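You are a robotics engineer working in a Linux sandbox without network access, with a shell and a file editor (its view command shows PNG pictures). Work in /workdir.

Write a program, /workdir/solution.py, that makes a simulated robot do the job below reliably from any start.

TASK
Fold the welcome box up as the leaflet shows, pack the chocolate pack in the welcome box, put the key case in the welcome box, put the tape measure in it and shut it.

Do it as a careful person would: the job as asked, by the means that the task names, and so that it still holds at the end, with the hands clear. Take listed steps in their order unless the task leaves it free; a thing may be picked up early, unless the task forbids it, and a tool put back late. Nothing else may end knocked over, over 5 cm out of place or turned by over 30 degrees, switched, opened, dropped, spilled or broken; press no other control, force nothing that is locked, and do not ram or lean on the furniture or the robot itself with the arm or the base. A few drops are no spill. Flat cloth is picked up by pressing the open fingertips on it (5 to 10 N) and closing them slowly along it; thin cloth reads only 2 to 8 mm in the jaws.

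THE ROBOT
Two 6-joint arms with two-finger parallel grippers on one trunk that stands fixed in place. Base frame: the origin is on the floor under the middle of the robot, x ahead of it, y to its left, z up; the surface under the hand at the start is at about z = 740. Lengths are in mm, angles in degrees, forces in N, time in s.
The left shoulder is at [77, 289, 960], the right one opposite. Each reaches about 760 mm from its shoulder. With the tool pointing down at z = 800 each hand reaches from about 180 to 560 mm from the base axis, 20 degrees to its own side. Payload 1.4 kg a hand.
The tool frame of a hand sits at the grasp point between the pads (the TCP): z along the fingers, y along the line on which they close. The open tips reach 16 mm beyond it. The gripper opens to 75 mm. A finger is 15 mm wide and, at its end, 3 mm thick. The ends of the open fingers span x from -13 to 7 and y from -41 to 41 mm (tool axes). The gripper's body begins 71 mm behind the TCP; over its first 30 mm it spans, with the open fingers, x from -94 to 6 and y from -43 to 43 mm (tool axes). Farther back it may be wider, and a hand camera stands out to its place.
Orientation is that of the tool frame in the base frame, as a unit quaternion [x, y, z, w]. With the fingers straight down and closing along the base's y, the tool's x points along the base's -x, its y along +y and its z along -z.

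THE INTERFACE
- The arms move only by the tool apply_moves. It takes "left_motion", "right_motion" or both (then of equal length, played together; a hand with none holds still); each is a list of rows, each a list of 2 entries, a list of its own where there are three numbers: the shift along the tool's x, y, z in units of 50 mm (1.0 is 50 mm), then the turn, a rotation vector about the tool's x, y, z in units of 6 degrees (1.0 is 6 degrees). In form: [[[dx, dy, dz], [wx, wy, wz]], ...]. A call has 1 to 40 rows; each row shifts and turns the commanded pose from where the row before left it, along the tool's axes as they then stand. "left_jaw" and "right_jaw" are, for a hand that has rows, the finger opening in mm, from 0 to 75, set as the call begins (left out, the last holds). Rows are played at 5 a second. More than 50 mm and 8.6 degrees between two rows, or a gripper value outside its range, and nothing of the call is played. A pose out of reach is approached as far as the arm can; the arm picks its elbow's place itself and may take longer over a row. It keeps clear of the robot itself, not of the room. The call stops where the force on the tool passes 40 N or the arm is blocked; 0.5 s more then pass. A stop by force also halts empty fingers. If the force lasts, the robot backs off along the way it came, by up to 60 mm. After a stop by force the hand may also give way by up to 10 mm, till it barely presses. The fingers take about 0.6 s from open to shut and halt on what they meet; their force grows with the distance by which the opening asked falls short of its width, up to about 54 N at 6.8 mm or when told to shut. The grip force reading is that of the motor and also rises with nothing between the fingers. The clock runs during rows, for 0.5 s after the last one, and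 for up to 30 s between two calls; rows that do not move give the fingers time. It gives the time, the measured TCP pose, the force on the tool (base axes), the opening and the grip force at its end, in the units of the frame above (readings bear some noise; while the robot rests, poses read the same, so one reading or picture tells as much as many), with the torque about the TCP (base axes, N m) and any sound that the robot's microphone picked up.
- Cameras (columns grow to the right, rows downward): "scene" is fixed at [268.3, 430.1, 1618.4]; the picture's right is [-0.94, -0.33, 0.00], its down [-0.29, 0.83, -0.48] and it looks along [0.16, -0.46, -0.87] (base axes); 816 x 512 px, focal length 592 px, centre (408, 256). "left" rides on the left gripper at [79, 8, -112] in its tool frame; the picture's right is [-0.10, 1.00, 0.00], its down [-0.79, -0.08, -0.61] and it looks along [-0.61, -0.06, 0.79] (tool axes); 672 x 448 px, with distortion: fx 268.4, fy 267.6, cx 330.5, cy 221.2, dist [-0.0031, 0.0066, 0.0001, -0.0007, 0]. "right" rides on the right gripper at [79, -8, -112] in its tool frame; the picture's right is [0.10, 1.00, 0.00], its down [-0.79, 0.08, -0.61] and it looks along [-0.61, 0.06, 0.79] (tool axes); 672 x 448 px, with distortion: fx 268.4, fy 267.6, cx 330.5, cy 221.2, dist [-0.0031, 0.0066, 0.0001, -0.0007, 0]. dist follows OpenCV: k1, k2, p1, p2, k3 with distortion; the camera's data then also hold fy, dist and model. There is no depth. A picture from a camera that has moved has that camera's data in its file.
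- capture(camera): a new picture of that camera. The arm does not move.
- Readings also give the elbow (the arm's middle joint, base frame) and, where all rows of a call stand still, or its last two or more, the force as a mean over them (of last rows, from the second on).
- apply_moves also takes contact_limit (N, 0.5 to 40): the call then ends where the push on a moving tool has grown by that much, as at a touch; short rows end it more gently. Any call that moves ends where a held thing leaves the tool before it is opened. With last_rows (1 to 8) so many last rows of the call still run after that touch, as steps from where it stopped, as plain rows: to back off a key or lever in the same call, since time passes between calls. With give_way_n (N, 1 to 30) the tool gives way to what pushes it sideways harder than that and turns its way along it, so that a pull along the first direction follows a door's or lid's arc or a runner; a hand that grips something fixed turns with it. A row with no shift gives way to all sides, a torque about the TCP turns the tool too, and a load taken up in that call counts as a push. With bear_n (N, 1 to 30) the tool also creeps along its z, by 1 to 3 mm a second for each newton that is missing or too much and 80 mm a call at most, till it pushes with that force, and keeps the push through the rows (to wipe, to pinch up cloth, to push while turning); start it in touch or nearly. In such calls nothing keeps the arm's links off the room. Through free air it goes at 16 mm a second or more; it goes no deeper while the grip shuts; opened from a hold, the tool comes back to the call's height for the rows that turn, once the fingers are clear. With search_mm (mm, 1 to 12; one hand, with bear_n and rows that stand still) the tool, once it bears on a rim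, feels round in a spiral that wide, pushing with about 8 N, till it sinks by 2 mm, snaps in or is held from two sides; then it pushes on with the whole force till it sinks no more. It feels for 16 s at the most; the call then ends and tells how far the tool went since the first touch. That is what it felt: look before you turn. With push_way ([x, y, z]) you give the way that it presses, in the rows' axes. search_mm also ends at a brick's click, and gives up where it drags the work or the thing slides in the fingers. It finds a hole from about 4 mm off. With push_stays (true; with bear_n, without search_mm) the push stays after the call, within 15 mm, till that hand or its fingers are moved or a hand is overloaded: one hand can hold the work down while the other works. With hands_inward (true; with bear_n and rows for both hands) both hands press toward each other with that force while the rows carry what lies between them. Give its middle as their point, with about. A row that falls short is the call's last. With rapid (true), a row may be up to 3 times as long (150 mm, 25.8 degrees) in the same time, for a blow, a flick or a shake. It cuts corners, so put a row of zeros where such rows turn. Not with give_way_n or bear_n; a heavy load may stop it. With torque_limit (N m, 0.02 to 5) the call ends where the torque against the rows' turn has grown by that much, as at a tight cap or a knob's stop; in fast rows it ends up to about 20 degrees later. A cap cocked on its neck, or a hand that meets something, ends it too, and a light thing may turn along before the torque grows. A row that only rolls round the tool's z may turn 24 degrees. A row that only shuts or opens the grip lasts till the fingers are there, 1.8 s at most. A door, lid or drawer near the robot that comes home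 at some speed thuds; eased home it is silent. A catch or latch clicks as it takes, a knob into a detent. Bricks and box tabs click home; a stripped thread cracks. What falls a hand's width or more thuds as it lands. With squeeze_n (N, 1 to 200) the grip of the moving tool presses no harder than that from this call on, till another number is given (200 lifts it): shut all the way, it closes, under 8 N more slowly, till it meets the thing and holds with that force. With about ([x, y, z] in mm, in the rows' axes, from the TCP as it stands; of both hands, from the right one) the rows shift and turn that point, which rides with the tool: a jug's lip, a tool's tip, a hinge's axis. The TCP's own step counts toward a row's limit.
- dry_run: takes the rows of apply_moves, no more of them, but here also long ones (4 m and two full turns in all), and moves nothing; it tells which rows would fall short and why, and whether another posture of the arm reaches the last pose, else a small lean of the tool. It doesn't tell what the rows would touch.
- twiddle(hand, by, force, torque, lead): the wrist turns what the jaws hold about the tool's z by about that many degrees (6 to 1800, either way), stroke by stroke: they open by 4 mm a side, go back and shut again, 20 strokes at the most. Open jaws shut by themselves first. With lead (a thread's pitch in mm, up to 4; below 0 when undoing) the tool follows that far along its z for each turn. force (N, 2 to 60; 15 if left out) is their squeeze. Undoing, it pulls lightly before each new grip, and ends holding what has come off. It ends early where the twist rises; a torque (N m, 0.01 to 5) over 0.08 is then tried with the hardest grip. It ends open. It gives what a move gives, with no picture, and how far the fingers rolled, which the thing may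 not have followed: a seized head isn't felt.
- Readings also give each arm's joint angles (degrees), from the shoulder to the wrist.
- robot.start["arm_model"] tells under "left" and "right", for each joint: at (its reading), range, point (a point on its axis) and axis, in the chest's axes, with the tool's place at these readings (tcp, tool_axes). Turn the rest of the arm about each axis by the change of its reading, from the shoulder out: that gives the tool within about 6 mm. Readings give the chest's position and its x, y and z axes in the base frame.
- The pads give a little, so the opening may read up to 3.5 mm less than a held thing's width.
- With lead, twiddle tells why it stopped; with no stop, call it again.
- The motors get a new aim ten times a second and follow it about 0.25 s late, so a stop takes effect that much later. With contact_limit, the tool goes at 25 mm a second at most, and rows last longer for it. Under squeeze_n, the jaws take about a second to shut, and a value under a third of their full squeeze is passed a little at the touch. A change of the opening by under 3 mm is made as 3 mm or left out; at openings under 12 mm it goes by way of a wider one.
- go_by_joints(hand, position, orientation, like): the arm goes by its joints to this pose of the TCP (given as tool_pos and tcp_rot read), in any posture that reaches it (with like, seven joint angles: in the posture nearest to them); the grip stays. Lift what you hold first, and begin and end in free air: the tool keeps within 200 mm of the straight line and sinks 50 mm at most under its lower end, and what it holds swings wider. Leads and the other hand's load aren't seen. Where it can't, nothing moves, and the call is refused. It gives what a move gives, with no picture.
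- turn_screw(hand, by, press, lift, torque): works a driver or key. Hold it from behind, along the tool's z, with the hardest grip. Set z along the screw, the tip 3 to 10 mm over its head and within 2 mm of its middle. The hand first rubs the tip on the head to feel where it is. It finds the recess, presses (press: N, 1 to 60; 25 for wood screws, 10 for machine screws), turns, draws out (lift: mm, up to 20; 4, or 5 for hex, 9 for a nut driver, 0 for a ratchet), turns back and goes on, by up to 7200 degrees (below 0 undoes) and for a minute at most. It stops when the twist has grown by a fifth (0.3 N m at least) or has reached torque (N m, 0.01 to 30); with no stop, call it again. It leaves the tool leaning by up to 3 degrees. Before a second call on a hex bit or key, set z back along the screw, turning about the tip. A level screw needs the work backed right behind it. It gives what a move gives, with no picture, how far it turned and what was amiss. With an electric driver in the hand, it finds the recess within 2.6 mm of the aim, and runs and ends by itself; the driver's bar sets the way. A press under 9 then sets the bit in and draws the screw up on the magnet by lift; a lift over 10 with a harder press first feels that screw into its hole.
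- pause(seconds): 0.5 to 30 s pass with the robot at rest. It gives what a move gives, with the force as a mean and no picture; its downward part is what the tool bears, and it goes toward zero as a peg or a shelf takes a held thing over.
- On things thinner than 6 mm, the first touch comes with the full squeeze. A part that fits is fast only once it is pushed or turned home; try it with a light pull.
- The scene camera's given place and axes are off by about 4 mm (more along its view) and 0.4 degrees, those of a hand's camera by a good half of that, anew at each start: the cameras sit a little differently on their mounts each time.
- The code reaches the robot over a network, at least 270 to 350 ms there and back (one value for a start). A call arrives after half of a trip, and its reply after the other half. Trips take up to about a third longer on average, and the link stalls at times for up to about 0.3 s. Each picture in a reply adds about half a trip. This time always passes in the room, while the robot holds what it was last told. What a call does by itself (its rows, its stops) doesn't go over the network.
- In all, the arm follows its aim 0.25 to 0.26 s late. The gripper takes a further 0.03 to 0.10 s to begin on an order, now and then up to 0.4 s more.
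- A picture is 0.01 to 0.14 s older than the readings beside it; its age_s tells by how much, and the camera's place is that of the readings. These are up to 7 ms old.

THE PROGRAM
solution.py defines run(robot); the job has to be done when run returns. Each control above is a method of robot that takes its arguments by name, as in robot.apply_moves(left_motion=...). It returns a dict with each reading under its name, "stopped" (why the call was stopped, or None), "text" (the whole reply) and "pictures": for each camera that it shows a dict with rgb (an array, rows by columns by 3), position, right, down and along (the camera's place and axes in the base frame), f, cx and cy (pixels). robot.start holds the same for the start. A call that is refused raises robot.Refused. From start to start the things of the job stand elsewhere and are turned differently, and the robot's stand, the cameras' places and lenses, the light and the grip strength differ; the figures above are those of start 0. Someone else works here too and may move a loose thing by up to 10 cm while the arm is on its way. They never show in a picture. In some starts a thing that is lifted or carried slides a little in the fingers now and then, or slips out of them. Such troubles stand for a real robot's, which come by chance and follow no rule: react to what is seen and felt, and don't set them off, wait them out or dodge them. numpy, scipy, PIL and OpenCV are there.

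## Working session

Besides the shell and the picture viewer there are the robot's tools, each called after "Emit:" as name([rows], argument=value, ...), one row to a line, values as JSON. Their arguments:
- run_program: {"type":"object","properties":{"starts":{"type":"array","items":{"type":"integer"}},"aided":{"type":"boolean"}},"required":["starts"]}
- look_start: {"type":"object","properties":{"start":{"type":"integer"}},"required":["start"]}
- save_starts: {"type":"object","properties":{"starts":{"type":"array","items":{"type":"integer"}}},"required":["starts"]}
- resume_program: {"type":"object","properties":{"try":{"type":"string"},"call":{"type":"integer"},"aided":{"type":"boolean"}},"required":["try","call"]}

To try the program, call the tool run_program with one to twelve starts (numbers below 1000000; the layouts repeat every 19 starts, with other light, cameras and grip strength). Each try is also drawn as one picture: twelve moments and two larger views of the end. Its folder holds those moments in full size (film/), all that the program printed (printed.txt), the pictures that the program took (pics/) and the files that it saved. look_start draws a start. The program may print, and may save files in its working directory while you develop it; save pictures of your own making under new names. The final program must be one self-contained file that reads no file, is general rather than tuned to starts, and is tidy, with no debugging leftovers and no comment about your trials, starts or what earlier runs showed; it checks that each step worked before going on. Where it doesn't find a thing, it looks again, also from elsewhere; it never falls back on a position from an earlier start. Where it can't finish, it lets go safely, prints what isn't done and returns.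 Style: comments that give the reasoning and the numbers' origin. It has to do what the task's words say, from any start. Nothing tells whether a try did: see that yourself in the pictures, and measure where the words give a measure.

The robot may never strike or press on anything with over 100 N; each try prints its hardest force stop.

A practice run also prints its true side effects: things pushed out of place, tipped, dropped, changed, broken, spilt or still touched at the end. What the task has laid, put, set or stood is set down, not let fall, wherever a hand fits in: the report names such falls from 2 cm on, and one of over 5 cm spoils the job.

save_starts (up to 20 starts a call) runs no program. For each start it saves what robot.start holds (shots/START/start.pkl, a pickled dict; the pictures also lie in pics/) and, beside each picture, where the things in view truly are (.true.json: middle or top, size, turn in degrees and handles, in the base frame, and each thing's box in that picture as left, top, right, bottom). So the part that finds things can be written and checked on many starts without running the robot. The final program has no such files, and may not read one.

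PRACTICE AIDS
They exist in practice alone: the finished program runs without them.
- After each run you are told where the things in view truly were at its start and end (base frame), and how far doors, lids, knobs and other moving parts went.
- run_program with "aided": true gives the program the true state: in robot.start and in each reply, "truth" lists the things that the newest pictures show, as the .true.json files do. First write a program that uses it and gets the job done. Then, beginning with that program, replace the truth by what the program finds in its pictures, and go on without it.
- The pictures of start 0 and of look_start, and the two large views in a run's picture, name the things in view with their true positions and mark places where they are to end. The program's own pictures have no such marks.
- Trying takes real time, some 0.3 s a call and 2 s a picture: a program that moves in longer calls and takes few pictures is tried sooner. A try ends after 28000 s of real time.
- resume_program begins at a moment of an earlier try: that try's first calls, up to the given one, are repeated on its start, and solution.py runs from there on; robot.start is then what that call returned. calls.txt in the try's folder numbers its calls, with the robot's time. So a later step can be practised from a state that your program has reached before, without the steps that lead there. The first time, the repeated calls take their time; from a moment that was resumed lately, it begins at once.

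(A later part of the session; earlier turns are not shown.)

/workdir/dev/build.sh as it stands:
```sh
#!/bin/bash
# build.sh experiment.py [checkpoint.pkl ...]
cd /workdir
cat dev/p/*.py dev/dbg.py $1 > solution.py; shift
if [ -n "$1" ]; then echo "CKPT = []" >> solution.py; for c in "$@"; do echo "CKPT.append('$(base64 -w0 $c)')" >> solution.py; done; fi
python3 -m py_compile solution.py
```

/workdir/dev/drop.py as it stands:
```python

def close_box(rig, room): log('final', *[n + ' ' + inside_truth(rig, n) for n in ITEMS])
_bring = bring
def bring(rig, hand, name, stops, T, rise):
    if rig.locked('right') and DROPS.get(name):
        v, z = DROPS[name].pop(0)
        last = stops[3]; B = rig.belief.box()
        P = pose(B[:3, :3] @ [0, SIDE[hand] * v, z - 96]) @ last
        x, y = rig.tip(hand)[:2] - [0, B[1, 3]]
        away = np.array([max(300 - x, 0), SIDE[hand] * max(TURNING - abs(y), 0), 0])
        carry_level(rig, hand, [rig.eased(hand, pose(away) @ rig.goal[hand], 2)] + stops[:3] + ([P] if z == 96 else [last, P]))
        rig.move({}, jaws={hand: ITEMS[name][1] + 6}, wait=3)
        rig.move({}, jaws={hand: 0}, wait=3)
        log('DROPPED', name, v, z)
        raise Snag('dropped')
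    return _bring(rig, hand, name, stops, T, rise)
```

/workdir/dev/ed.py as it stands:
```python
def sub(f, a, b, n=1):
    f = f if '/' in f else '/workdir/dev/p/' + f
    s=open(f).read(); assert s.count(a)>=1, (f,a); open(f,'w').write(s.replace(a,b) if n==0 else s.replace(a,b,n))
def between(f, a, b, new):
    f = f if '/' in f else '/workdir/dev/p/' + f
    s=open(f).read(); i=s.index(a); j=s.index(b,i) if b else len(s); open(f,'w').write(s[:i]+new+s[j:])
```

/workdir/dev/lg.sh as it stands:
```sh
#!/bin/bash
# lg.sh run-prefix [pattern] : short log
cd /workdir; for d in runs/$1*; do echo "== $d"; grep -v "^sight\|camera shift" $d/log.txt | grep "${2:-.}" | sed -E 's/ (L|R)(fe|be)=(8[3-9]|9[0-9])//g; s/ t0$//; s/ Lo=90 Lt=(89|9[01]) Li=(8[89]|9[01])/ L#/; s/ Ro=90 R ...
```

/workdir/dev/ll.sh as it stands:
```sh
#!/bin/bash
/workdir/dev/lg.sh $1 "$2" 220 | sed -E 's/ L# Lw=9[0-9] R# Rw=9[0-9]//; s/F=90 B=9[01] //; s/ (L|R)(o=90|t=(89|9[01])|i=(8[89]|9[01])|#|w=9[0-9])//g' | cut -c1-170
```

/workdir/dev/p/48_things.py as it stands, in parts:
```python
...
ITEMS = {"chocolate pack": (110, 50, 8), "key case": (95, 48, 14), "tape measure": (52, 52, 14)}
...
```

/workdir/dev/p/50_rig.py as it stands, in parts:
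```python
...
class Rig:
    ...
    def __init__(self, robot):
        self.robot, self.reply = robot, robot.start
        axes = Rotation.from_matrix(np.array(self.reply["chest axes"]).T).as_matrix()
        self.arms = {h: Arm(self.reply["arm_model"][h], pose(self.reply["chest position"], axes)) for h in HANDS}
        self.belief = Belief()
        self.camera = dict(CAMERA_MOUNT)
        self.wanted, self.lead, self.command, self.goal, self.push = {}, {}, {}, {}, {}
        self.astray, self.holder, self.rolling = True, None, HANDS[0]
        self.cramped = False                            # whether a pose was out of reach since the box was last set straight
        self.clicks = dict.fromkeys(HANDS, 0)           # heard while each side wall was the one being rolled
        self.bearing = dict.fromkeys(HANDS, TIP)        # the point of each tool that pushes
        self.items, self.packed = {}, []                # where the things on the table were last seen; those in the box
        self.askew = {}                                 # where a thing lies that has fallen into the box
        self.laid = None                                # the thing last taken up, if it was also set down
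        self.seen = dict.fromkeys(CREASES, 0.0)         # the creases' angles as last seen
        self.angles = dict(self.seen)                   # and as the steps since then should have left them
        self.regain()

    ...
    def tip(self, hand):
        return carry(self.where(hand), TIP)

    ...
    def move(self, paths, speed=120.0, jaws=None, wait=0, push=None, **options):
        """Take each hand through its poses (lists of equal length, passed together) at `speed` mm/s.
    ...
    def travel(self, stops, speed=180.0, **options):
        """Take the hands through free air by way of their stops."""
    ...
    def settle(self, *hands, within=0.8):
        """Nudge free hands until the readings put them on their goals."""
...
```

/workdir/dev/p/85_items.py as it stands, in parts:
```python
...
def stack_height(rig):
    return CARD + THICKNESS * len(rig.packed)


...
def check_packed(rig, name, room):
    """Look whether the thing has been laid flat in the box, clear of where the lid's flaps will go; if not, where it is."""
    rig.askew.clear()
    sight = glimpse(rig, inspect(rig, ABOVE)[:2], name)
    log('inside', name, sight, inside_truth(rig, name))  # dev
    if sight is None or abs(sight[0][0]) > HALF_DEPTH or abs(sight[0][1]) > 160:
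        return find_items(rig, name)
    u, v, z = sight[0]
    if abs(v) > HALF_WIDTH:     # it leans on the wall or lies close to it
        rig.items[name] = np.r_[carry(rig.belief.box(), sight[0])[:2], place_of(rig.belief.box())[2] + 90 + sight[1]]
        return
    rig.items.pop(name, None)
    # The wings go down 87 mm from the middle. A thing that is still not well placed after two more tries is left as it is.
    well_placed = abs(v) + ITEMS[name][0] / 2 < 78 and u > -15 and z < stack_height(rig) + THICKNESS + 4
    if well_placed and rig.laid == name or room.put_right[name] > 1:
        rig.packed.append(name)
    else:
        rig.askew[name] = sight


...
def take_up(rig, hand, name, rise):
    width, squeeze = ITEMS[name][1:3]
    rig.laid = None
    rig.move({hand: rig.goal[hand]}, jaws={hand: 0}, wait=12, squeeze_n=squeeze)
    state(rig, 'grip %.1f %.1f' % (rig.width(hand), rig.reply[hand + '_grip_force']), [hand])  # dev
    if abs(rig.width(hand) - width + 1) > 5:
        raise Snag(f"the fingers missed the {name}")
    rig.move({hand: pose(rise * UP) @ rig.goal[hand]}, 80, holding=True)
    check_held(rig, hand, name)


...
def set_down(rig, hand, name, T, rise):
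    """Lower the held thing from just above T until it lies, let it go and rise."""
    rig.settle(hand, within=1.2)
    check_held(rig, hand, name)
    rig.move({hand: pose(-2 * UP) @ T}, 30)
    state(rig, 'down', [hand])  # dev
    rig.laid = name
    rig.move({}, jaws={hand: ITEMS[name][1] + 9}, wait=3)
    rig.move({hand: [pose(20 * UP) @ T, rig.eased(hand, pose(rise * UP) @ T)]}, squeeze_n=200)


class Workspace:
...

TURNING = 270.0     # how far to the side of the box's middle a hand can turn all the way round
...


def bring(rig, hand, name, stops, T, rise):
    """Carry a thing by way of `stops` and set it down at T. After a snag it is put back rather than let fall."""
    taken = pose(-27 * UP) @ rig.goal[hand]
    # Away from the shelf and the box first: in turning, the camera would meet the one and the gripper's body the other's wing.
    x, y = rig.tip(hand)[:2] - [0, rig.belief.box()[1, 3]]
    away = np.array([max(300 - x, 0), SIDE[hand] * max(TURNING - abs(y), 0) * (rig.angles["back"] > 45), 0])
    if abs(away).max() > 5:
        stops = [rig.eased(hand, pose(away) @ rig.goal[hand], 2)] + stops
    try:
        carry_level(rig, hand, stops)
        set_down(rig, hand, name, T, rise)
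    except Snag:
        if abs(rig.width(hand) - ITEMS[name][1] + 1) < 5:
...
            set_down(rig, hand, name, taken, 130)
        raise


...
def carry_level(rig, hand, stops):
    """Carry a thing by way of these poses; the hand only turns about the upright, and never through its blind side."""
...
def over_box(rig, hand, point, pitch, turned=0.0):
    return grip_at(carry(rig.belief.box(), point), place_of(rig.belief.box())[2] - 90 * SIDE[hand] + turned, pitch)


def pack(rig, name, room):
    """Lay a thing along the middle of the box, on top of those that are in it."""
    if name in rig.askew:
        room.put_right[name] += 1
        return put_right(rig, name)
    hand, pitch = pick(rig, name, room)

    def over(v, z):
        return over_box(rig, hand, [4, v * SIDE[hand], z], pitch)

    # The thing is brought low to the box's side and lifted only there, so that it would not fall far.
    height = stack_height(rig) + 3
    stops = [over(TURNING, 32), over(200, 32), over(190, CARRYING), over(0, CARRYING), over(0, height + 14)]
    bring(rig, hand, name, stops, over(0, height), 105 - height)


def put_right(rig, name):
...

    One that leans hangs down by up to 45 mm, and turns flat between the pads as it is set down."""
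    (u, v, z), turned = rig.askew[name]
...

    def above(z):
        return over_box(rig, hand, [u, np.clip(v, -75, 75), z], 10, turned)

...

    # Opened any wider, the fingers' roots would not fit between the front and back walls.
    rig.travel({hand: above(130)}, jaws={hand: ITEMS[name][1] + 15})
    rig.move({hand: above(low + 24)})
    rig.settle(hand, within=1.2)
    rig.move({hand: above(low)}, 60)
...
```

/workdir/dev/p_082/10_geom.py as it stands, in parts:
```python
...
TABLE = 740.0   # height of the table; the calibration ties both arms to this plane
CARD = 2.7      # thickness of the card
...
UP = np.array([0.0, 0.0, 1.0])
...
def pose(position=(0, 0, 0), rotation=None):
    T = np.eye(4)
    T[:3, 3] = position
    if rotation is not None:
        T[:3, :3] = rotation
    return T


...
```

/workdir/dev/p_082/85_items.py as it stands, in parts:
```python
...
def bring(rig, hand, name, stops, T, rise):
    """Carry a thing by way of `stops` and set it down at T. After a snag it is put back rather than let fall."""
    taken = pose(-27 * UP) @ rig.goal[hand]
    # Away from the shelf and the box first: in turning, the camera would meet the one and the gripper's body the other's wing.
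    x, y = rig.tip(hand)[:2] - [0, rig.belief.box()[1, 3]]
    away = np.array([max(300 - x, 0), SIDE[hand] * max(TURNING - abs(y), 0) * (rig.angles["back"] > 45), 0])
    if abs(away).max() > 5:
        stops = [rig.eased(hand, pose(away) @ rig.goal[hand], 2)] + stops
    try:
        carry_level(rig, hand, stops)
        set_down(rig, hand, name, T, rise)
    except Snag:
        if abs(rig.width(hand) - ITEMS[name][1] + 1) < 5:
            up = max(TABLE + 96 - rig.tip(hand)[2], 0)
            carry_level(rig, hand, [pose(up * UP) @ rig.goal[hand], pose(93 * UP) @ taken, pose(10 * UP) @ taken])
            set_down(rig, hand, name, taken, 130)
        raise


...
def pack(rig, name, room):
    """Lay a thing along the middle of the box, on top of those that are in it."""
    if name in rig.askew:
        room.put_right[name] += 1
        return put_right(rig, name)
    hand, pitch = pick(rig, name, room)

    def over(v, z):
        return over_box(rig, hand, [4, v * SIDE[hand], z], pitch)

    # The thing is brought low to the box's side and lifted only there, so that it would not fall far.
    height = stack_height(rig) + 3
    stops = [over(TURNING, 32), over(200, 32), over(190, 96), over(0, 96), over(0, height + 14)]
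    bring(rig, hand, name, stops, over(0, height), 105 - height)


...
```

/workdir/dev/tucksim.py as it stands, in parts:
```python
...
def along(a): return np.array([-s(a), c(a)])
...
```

Emit:
resume_program(try="080_start4", call=321, aided=true)

```text
start 4: the program ran to its end; ended at 997 s after 135 calls; force stops 0; side effects: welcome keys was dropped, not set down; key case was let fall 7 cm into its place; picture: runs/093_start4/film.png
truly, at the start (base frame, mm): welcome box middle [330.0, 34.0, 741.0], turned -86.0 degrees; chocolate pack middle [320.0, -344.0, 748.0], turned 159.0 degrees; welcome box inside top [334.0, 35.0, 743.0], turned -86.0 degrees; key case middle [581.0, 428.0, 748.0], turned -20.0 degrees; tape measure middle [587.0, 266.0, 748.0], turned -149.0 degrees; welcome box right front ear middle [247.0, -98.0, 741.0], turned to -0.0 degrees (shut 90.0, open 0.0); welcome box front wall middle [237.0, 28.0, 741.0], turned to -0.0 degrees (shut 90.0, open 0.0); welcome box right outer wall middle [340.0, -103.0, 741.0], turned to -0.0 degrees (shut 90.0, open 0.0); welcome box right wall top middle [343.0, -141.0, 741.0], turned to 0.0 degrees (shut 90.0, open 0.0); welcome box right inner wall middle [345.0, -178.0, 741.0], turned to 0.0 degrees (shut 90.0, open 0.0); welcome box right back ear middle [431.0, -85.0, 741.0], turned to 0.0 degrees (shut 90.0, open 0.0); welcome box back wall middle [423.0, 41.0, 741.0], turned to -0.0 degrees (shut 90.0, open 0.0); welcome box left front ear middle [229.0, 154.0, 741.0], turned to -0.0 degrees (shut 90.0, open 0.0); welcome box left outer wall middle [320.0, 172.0, 741.0], turned to -0.0 degrees (shut 90.0, open 0.0); welcome box left back ear middle [413.0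, 167.0, 741.0], turned to 0.0 degrees (shut 90.0, open 0.0); welcome box right lid wing middle [524.0, -70.0, 741.0], turned to 0.0 degrees (shut 90.0, open 0.0)
truly, at the end (base frame, mm): welcome box middle [409.0, 5.0, 741.0], turned -88.0 degrees; chocolate pack middle [414.0, 0.0, 751.0], turned -86.0 degrees; welcome box inside top [413.0, 5.0, 743.0], turned -88.0 degrees; key case middle [412.0, -3.0, 767.0], turned -87.0 degrees; tape measure middle [415.0, 9.0, 783.0], turned 2.0 degrees; welcome box left lid wing middle [484.0, 126.0, 865.0], turned to -0.0 degrees (shut 90.0, open 0.0); welcome box right lid wing middle [489.0, -109.0, 866.0], turned to 9.5 degrees (shut 90.0, open 0.0); welcome box left wall top middle [406.0, 105.0, 811.0], turned to 88.0 degrees (shut 90.0, open 0.0); welcome box right wall top middle [413.0, -95.0, 810.0], turned to 91.0 degrees (shut 90.0, open 0.0); welcome box right front ear middle [381.0, -96.0, 775.0], turned to 89.5 degrees (shut 90.0, open 0.0); welcome box left outer wall middle [405.0, 108.0, 776.0], turned to 89.6 degrees (shut 90.0, open 0.0); welcome box right outer wall middle [414.0, -99.0, 776.0], turned to 89.6 degrees (shut 90.0, open 0.0); welcome box left inner wall middle [406.0, 101.0, 777.0], turned to 91.4 degrees (shut 90.0, open 0.0); welcome box right inner wall middle [413.0, -91.0, 776.0], turned to 88.4 degrees (shut 90.0, open 0.0); welcome box left back ear middle [438.0, 106.0, 775.0], turned to 89.5 degrees (shut 90.0, open 0.0); welcome box right back ear middle [446.0, -94.0, 775.0], turned to 89.5 degrees (shut 90.0, open 0.0)
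truly, parts that move: welcome box right front ear turns from 90 (shut) to 0 (open) degrees: -0 at the start, -0 to 89.5 on the way, 89.5 at the end; welcome box front wall turns from 90 (shut) to 0 (open) degrees: -0 at the start, -0 to 89.4 on the way, 89.4 at the end; welcome box right outer wall turns from 90 (shut) to 0 (open) degrees: -0 at the start, -0 to 89.6 on the way, 89.6 at the end; welcome box right wall top turns from 90 (shut) to 0 (open) degrees: 0 at the start, 0 to 91.7 on the way, 91 at the end; welcome box right inner wall turns from 90 (shut) to 0 (open) degrees: 0 at the start, 0 to 88.4 on the way, 88.4 at the end; welcome box right back ear turns from 90 (shut) to 0 (open) degrees: 0 at the start, 0 to 89.5 on the way, 89.5 at the end; welcome box back wall turns from 90 (shut) to 0 (open) degrees: -0 at the start, -0 to 89.4 on the way, 89.4 at the end; welcome box left front ear turns from 90 (shut) to 0 (open) degrees: -0 at the start, -0 to 89.5 on the way, 89.5 at the end
packing the chocolate pack: dropped; looking again
packing the key case: dropped; looking again
packing the tape measure: dropped; looking again
```

```bash
cd /workdir; cat > dev/lp.sh <<'E'
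#!/bin/bash
/workdir/dev/ll.sh $1 . | grep -v "fit 0" | sed -E 's/ (Lt=88|Rt=92|Rw=10|tuck=-1|F=90|F=89|B=89|lid=-1[89])//g; s/array\(//' | cut -c1-140 | sed -n "/${2:-DROPPED}/,\$p"
E
chmod +x dev/lp.sh; dev/lp.sh 093
```

```text
DROPPED chocolate pack 82 96
SNAG dropped
#346 seen 7v q0.86? err (-0.6,-1.5,-0.1)  | box 409,12 y2
   patch (10,-120) (69,179) 3
   patch (11,-55) (78,43) 0
inside chocolate pack ([  0.8, -76.4,  54.4]), 2.780435562133789) true (-3,-71,51) yaw -90 tilt 52
>> packing the chocolate pack
#352 grip 50.0 10.3 R (-1,-76,43) d(-2,-1,-2) F(0.1,-0.1,0.7) | box 409,12 y2
#356 down R (5,-3,8) d(1,-3,4) F(0.0,0.7,-1.7) | box 409,14 y2
#361 seen 2v q0.95 err (-0.6,-2.1,-0.2)  | box 409,14 y2
   patch (5,-2) (119,52) 89
   patch (7,2) (118,52) 89
inside chocolate pack ([ 5.1, -0.2, 14.2]), -0.8942413330078125) true (4,-1,11) yaw -91 tilt 0
>> packing the key case
#369 grip 47.8 15.7 L (193,409,6) d(1,1,-0) F(-0.2,-0.0,0.6) | box 409,14 y2
DROPPED key case 10 96
SNAG dropped
#380 seen 2v q0.94 err (-0.9,-1.5,-0.1)  | box 409,14 y2
   patch (5,14) (101,50) 90
   patch (6,17) (104,49) 89
inside key case ([ 5. , 15.3, 28.5]), -0.5130386352539062) true (6,15,27) yaw -90 tilt 0
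>> packing the key case
#388 grip 49.2 13.7 L (5,16,19) d(0,0,-4) F(-0.0,-0.0,1.3) | box 409,14 y2
   #394 STOP row 5 (left hand): the held thing left the tool [0.0, -1.1, 0.8] [0.1, -0.2, 0.3]
#395 down L (3,4,22) d(-1,4,1) F(0.2,-0.6,-0.8) | box 409,4 y2
#402 seen 2v q0.94 err (-0.3,-0.0,0.3)  | box 409,4 y2
   patch (5,-46) (49,103) 0
   patch (5,-36) (49,79) 0
inside key case ([  3.2, -40.1,  33.8]), 0.46716272830963135) true (5,-47,27) yaw -90 tilt 0
>> packing the key case
#409 grip 47.8 14.7 R (2,-41,19) d(-1,-1,-3) F(-0.3,-0.2,1.3) | box 409,4 y2
#415 down R (2,-1,19) d(-2,-1,-2) F(0.2,-0.0,0.5) | box 409,4 y2
#420 seen 2v q0.94 err (-1.1,-1.4,0.2)  | box 410,4 y2
   patch (2,-7) (48,103) 1
   patch (4,-6) (49,99) 1
inside key case ([ 2.9, -6.8, 27.5]), 1.1315664052963257) true (2,-7,27) yaw -88 tilt 0
>> packing the tape measure
#428 grip 52.2 9.6 L (101,355,2) d(-1,0,-2) F(-0.1,-0.0,0.6) | box 410,4 y2
DROPPED tape measure 55 96
SNAG dropped
#440 seen 2v q0.95 err (-0.5,-1.1,0.2)  | box 409,5 y2
   patch (1,73) (16,50) 89
   patch (2,62) (62,54) 87
inside tape measure ([ 3.4, 68.9, 34.3]), -3.2659072875976562) true (5,73,25) yaw -3 tilt 137
>> packing the tape measure
#446 grip 51.8 12.2 L (3,70,23) d(-1,1,-3) F(-0.1,-0.1,1.1) | box 409,5 y2
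#450 down L (7,1,48) d(3,1,12) F(-0.2,-0.4,-3.9) | box 409,5 y2
#455 seen 2v q0.93 err (-0.3,-0.1,0.2)  | box 409,5 y2
   patch (7,0) (55,70) 1
   patch (6,5) (63,56) 89
inside tape measure ([ 5.6,  2.4, 45.7]), 1.4228850603103638) true (6,4,43) yaw 0 tilt 180
final chocolate pack true (5,-5,11) yaw -88 tilt 0 key case true (3,-8,27) yaw -89 tilt 0 tape measure true (6,4,43) yaw 0 tilt 180
end box 409,5 y2 t0 t 997.0
```

```bash
cd /workdir/dev; python3 - <<'E'
from ed import *
between('85_items.py', 'def put_right(', None, '''def put_right(rig, name):
    """Take a thing that has fallen into the box by its middle, lift it out and lay it where it belongs.

    One that leans hangs down by up to 45 mm, and turns flat between the pads as it is set down."""
    (u, v, z), turned = rig.askew[name]
    # The fingertips stay 7 mm above what lies beneath, or they would take that along.
    hand, height = "left" if v > 0 else "right", stack_height(rig) + 7
    flat = abs(z - height) < 9 and abs(v) + ITEMS[name][0] / 2 < 90
    low = height if flat else max(z - 8, CARD + 3)

    def above(z):
        return over_box(rig, hand, [u, np.clip(v, -75, 75), z], 10, turned)

    def middle(z):
        return over_box(rig, hand, [4, 0, z], 10)

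    # Opened any wider, the fingers' roots would not fit between the front and back walls.
    rig.travel({hand: above(130)}, jaws={hand: ITEMS[name][1] + 15})
    rig.move({hand: above(low + 24)})
    rig.settle(hand, within=1.2)
    rig.move({hand: above(low)}, 60)
    take_up(rig, hand, name, CARRYING - low)
    rig.move({hand: [middle(CARRYING), middle(height + (10 if flat else 45))]}, 80, holding=True)
    set_down(rig, hand, name, middle(height), 105 - height)
''')
sub('85_items.py', '''TURNING = 270.0     # how far to the side of the box's middle a hand can turn all the way round
''', '''TURNING = 270.0     # how far to the side of the box's middle a hand can turn all the way round
CARRYING = 96.0     # height at which a thing clears the side walls, even if it has tilted a little in the fingers
''')
sub('85_items.py', '''            up = max(TABLE + 96 - rig.tip(hand)[2], 0)
            carry_level(rig, hand, [pose(up * UP) @ rig.goal[hand], pose(93 * UP) @ taken, pose(10 * UP) @ taken])''',
'''            up = max(TABLE + CARRYING - rig.tip(hand)[2], 0)
            carry_level(rig, hand, [pose(up * UP) @ rig.goal[hand], pose(CARRYING * UP) @ taken, pose(10 * UP) @ taken])''')
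sub('85_items.py', "over(190, 96), over(0, 96)", "over(190, CARRYING), over(0, CARRYING)")
E
cd ..; (cat dev/stub.py dev/drop.py; echo "DROPS = {'chocolate pack': [(100, 96)], 'key case': [(10, 96)], 'tape measure': [(80, 96)]}") > /tmp/t.py; dev/build.sh /tmp/t.py runs/080_start4/ck_321.pkl
```

```text
(no output)
```

Emit:
resume_program(try="080_start4", call=321, aided=true)

```text
start 4: the program ran to its end; ended at 968 s after 122 calls; force stops 0; side effects: welcome keys was dropped, not set down; key case was let fall 6 cm into its place; picture: runs/094_start4/film.png
truly, at the start (base frame, mm): welcome box middle [330.0, 34.0, 741.0], turned -86.0 degrees; chocolate pack middle [320.0, -344.0, 748.0], turned 159.0 degrees; welcome box inside top [334.0, 35.0, 743.0], turned -86.0 degrees; key case middle [581.0, 428.0, 748.0], turned -20.0 degrees; tape measure middle [587.0, 266.0, 748.0], turned -149.0 degrees; welcome box right front ear middle [247.0, -98.0, 741.0], turned to -0.0 degrees (shut 90.0, open 0.0); welcome box front wall middle [237.0, 28.0, 741.0], turned to -0.0 degrees (shut 90.0, open 0.0); welcome box right outer wall middle [340.0, -103.0, 741.0], turned to -0.0 degrees (shut 90.0, open 0.0); welcome box right wall top middle [343.0, -141.0, 741.0], turned to 0.0 degrees (shut 90.0, open 0.0); welcome box right inner wall middle [345.0, -178.0, 741.0], turned to 0.0 degrees (shut 90.0, open 0.0); welcome box right back ear middle [431.0, -85.0, 741.0], turned to 0.0 degrees (shut 90.0, open 0.0); welcome box back wall middle [423.0, 41.0, 741.0], turned to -0.0 degrees (shut 90.0, open 0.0); welcome box left front ear middle [229.0, 154.0, 741.0], turned to -0.0 degrees (shut 90.0, open 0.0); welcome box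 left outer wall middle [320.0, 172.0, 741.0], turned to -0.0 degrees (shut 90.0, open 0.0); welcome box left back ear middle [413.0, 167.0, 741.0], turned to 0.0 degrees (shut 90.0, open 0.0); welcome box right lid wing middle [524.0, -70.0, 741.0], turned to 0.0 degrees (shut 90.0, open 0.0)
truly, at the end (base frame, mm): welcome box middle [408.0, 17.0, 741.0], turned -88.0 degrees; chocolate pack middle [412.0, 5.0, 751.0], turned -88.0 degrees; welcome box inside top [412.0, 17.0, 743.0], turned -88.0 degrees; key case middle [410.0, 10.0, 767.0], turned -88.0 degrees; tape measure middle [413.0, 22.0, 783.0], turned -2.0 degrees; welcome box left lid wing middle [484.0, 137.0, 865.0], turned to -0.0 degrees (shut 90.0, open 0.0); welcome box right lid wing middle [487.0, -99.0, 866.0], turned to 9.5 degrees (shut 90.0, open 0.0); welcome box left wall top middle [405.0, 117.0, 811.0], turned to 88.5 degrees (shut 90.0, open 0.0); welcome box right wall top middle [411.0, -84.0, 810.0], turned to 91.7 degrees (shut 90.0, open 0.0); welcome box right front ear middle [378.0, -84.0, 775.0], turned to 89.5 degrees (shut 90.0, open 0.0); welcome box left outer wall middle [405.0, 120.0, 776.0], turned to 89.6 degrees (shut 90.0, open 0.0); welcome box right outer wall middle [411.0, -87.0, 776.0], turned to 89.6 degrees (shut 90.0, open 0.0); welcome box left inner wall middle [405.0, 113.0, 777.0], turned to 90.9 degrees (shut 90.0, open 0.0); welcome box right inner wall middle [411.0, -80.0, 776.0], turned to 87.7 degrees (shut 90.0, open 0.0); welcome box left back ear middle [438.0, 118.0, 775.0], turned to 89.5 degrees (shut 90.0, open 0.0); welcome box right back ear middle [444.0, -83.0, 775.0], turned to 89.5 degrees (shut 90.0, open 0.0)
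truly, parts that move: welcome box right front ear turns from 90 (shut) to 0 (open) degrees: -0 at the start, -0 to 89.5 on the way, 89.5 at the end; welcome box front wall turns from 90 (shut) to 0 (open) degrees: -0 at the start, -0 to 89.4 on the way, 89.4 at the end; welcome box right outer wall turns from 90 (shut) to 0 (open) degrees: -0 at the start, -0 to 89.6 on the way, 89.6 at the end; welcome box right wall top turns from 90 (shut) to 0 (open) degrees: 0 at the start, 0 to 91.7 on the way, 91.7 at the end; welcome box right inner wall turns from 90 (shut) to 0 (open) degrees: 0 at the start, 0 to 87.7 on the way, 87.7 at the end; welcome box right back ear turns from 90 (shut) to 0 (open) degrees: 0 at the start, 0 to 89.5 on the way, 89.5 at the end; welcome box back wall turns from 90 (shut) to 0 (open) degrees: -0 at the start, -0 to 89.3 on the way, 89.3 at the end; welcome box left front ear turns from 90 (shut) to 0 (open) degrees: -0 at the start, -0 to 89.5 on the way, 89.5 at the end
packing the chocolate pack: dropped; looking again
packing the key case: dropped; looking again
packing the tape measure: dropped; looking again
```

```bash
cd /workdir; dev/lp.sh 094
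```

```text
DROPPED chocolate pack 100 96
SNAG dropped
#347 seen 7v q0.86? err (-0.1,-1.2,-0.3)  | box 408,12 y2
   patch (14,-140) (70,185) 7
   patch (19,-57) (84,25) 0
inside chocolate pack ([  3.8, -84.2,  64.1]), 7.360330104827881) true (1,-81,56) yaw -90 tilt 65
>> packing the chocolate pack
#354 grip 50.0 5.7 R (2,-76,56) d(-2,-1,-1) F(-0.1,0.0,0.5) | box 408,12 y2
#360 down R (5,-3,9) d(1,-3,1) F(-0.2,0.5,-0.3) | box 408,17 y2
#365 seen 2v q0.93 err (-0.5,-2.4,-0.6)  | box 408,17 y2
   patch (4,-12) (119,52) 90
   patch (6,-7) (113,52) 90
inside chocolate pack ([ 4.3, -9.7, 15. ]), -0.133392333984375) true (4,-12,11) yaw -91 tilt 0
>> packing the key case
#374 grip 47.8 14.7 L (191,407,6) d(1,-1,0) F(-0.4,-0.0,-0.3) | box 408,17 y2
DROPPED key case 10 96
SNAG dropped
#385 seen 2v q0.94 err (-0.6,-1.7,-0.4)  | box 408,17 y2
   patch (4,14) (49,100) 1
   patch (5,16) (50,105) 0
inside key case ([ 4.3, 14.6, 28.3]), 0.42307400703430176) true (5,15,27) yaw -90 tilt 0
>> packing the key case
#393 grip 47.8 14.2 L (3,15,24) d(-2,0,-3) F(-0.0,0.2,1.1) | box 408,16 y2
#398 down L (3,0,24) d(-1,0,-1) F(-0.2,0.2,0.5) | box 408,16 y2
#403 seen 2v q0.94 err (-0.7,0.1,-0.4)  | box 408,16 y2
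   patch (3,0) (49,102) 1
   patch (3,-1) (49,103) 0
inside key case ([ 2.8, -0.2, 26.1]), 0.3383086919784546) true (2,1,27) yaw -90 tilt 0
>> packing the tape measure
#412 grip 52.2 14.2 L (99,343,3) d(-1,0,-1) F(-0.3,0.0,0.8) | box 408,16 y2
DROPPED tape measure 80 96
SNAG dropped
#424 seen 2v q0.94 err (-0.8,-1.5,-0.5)  | box 408,17 y2
   patch (-3,66) (49,30) 0
   patch (-3,52) (51,38) 3
inside tape measure ([-1.3, 60.5, 32.6]), 3.477149724960327) true (1,68,18) yaw 0 tilt 161
>> packing the tape measure
#431 grip 51.5 12.3 L (-2,61,22) d(-1,1,-4) F(-0.2,0.1,1.7) | box 408,17 y2
#437 down L (6,-2,47) d(2,-2,6) F(-0.0,0.0,-2.0) | box 408,17 y2
#442 seen 2v q0.94 err (-0.7,-0.7,-0.4)  | box 408,17 y2
   patch (6,2) (70,55) 89
   patch (5,6) (62,55) 85
inside tape measure ([ 5.1,  3.7, 45.5]), -1.0245742797851562) true (5,5,43) yaw -4 tilt 180
final chocolate pack true (4,-12,11) yaw -90 tilt 0 key case true (2,-7,27) yaw -90 tilt 0 tape measure true (5,5,43) yaw -4 tilt 180
end box 408,17 y2 t0 t 967.6
```

```bash
cd /workdir/dev; python3 - <<'E'
from ed import *
sub('85_items.py', "    rig.laid = name\n", "")
sub('85_items.py', "    rig.laid = None\n", "")
sub('85_items.py', "if well_placed and rig.laid == name or room", "if well_placed or room")
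sub('85_items.py', "has been laid flat in the box, clear of", "lies flat in the box, clear of")
sub('50_rig.py', "        self.laid = None                                # the thing last taken up, if it was also set down\n", "")
sub('85_items.py', "lift it out and lay it where it belongs", "lift it clear of the others and lay it where it belongs")
sub('85_items.py', '''    take_up(rig, hand, name, CARRYING - low)
    rig.move({hand: [middle(CARRYING), middle(height + (10 if flat else 45))]}, 80, holding=True)
''', '''    clear = max(height + (15 if flat else 45), low + 15)
    take_up(rig, hand, name, clear - low)
    rig.move({hand: middle(clear)}, 60, holding=True)
''')
E
cd ..; cp -r dev/p dev/p_095; dev/build.sh dev/stub.py
```

```text
(no output)
```

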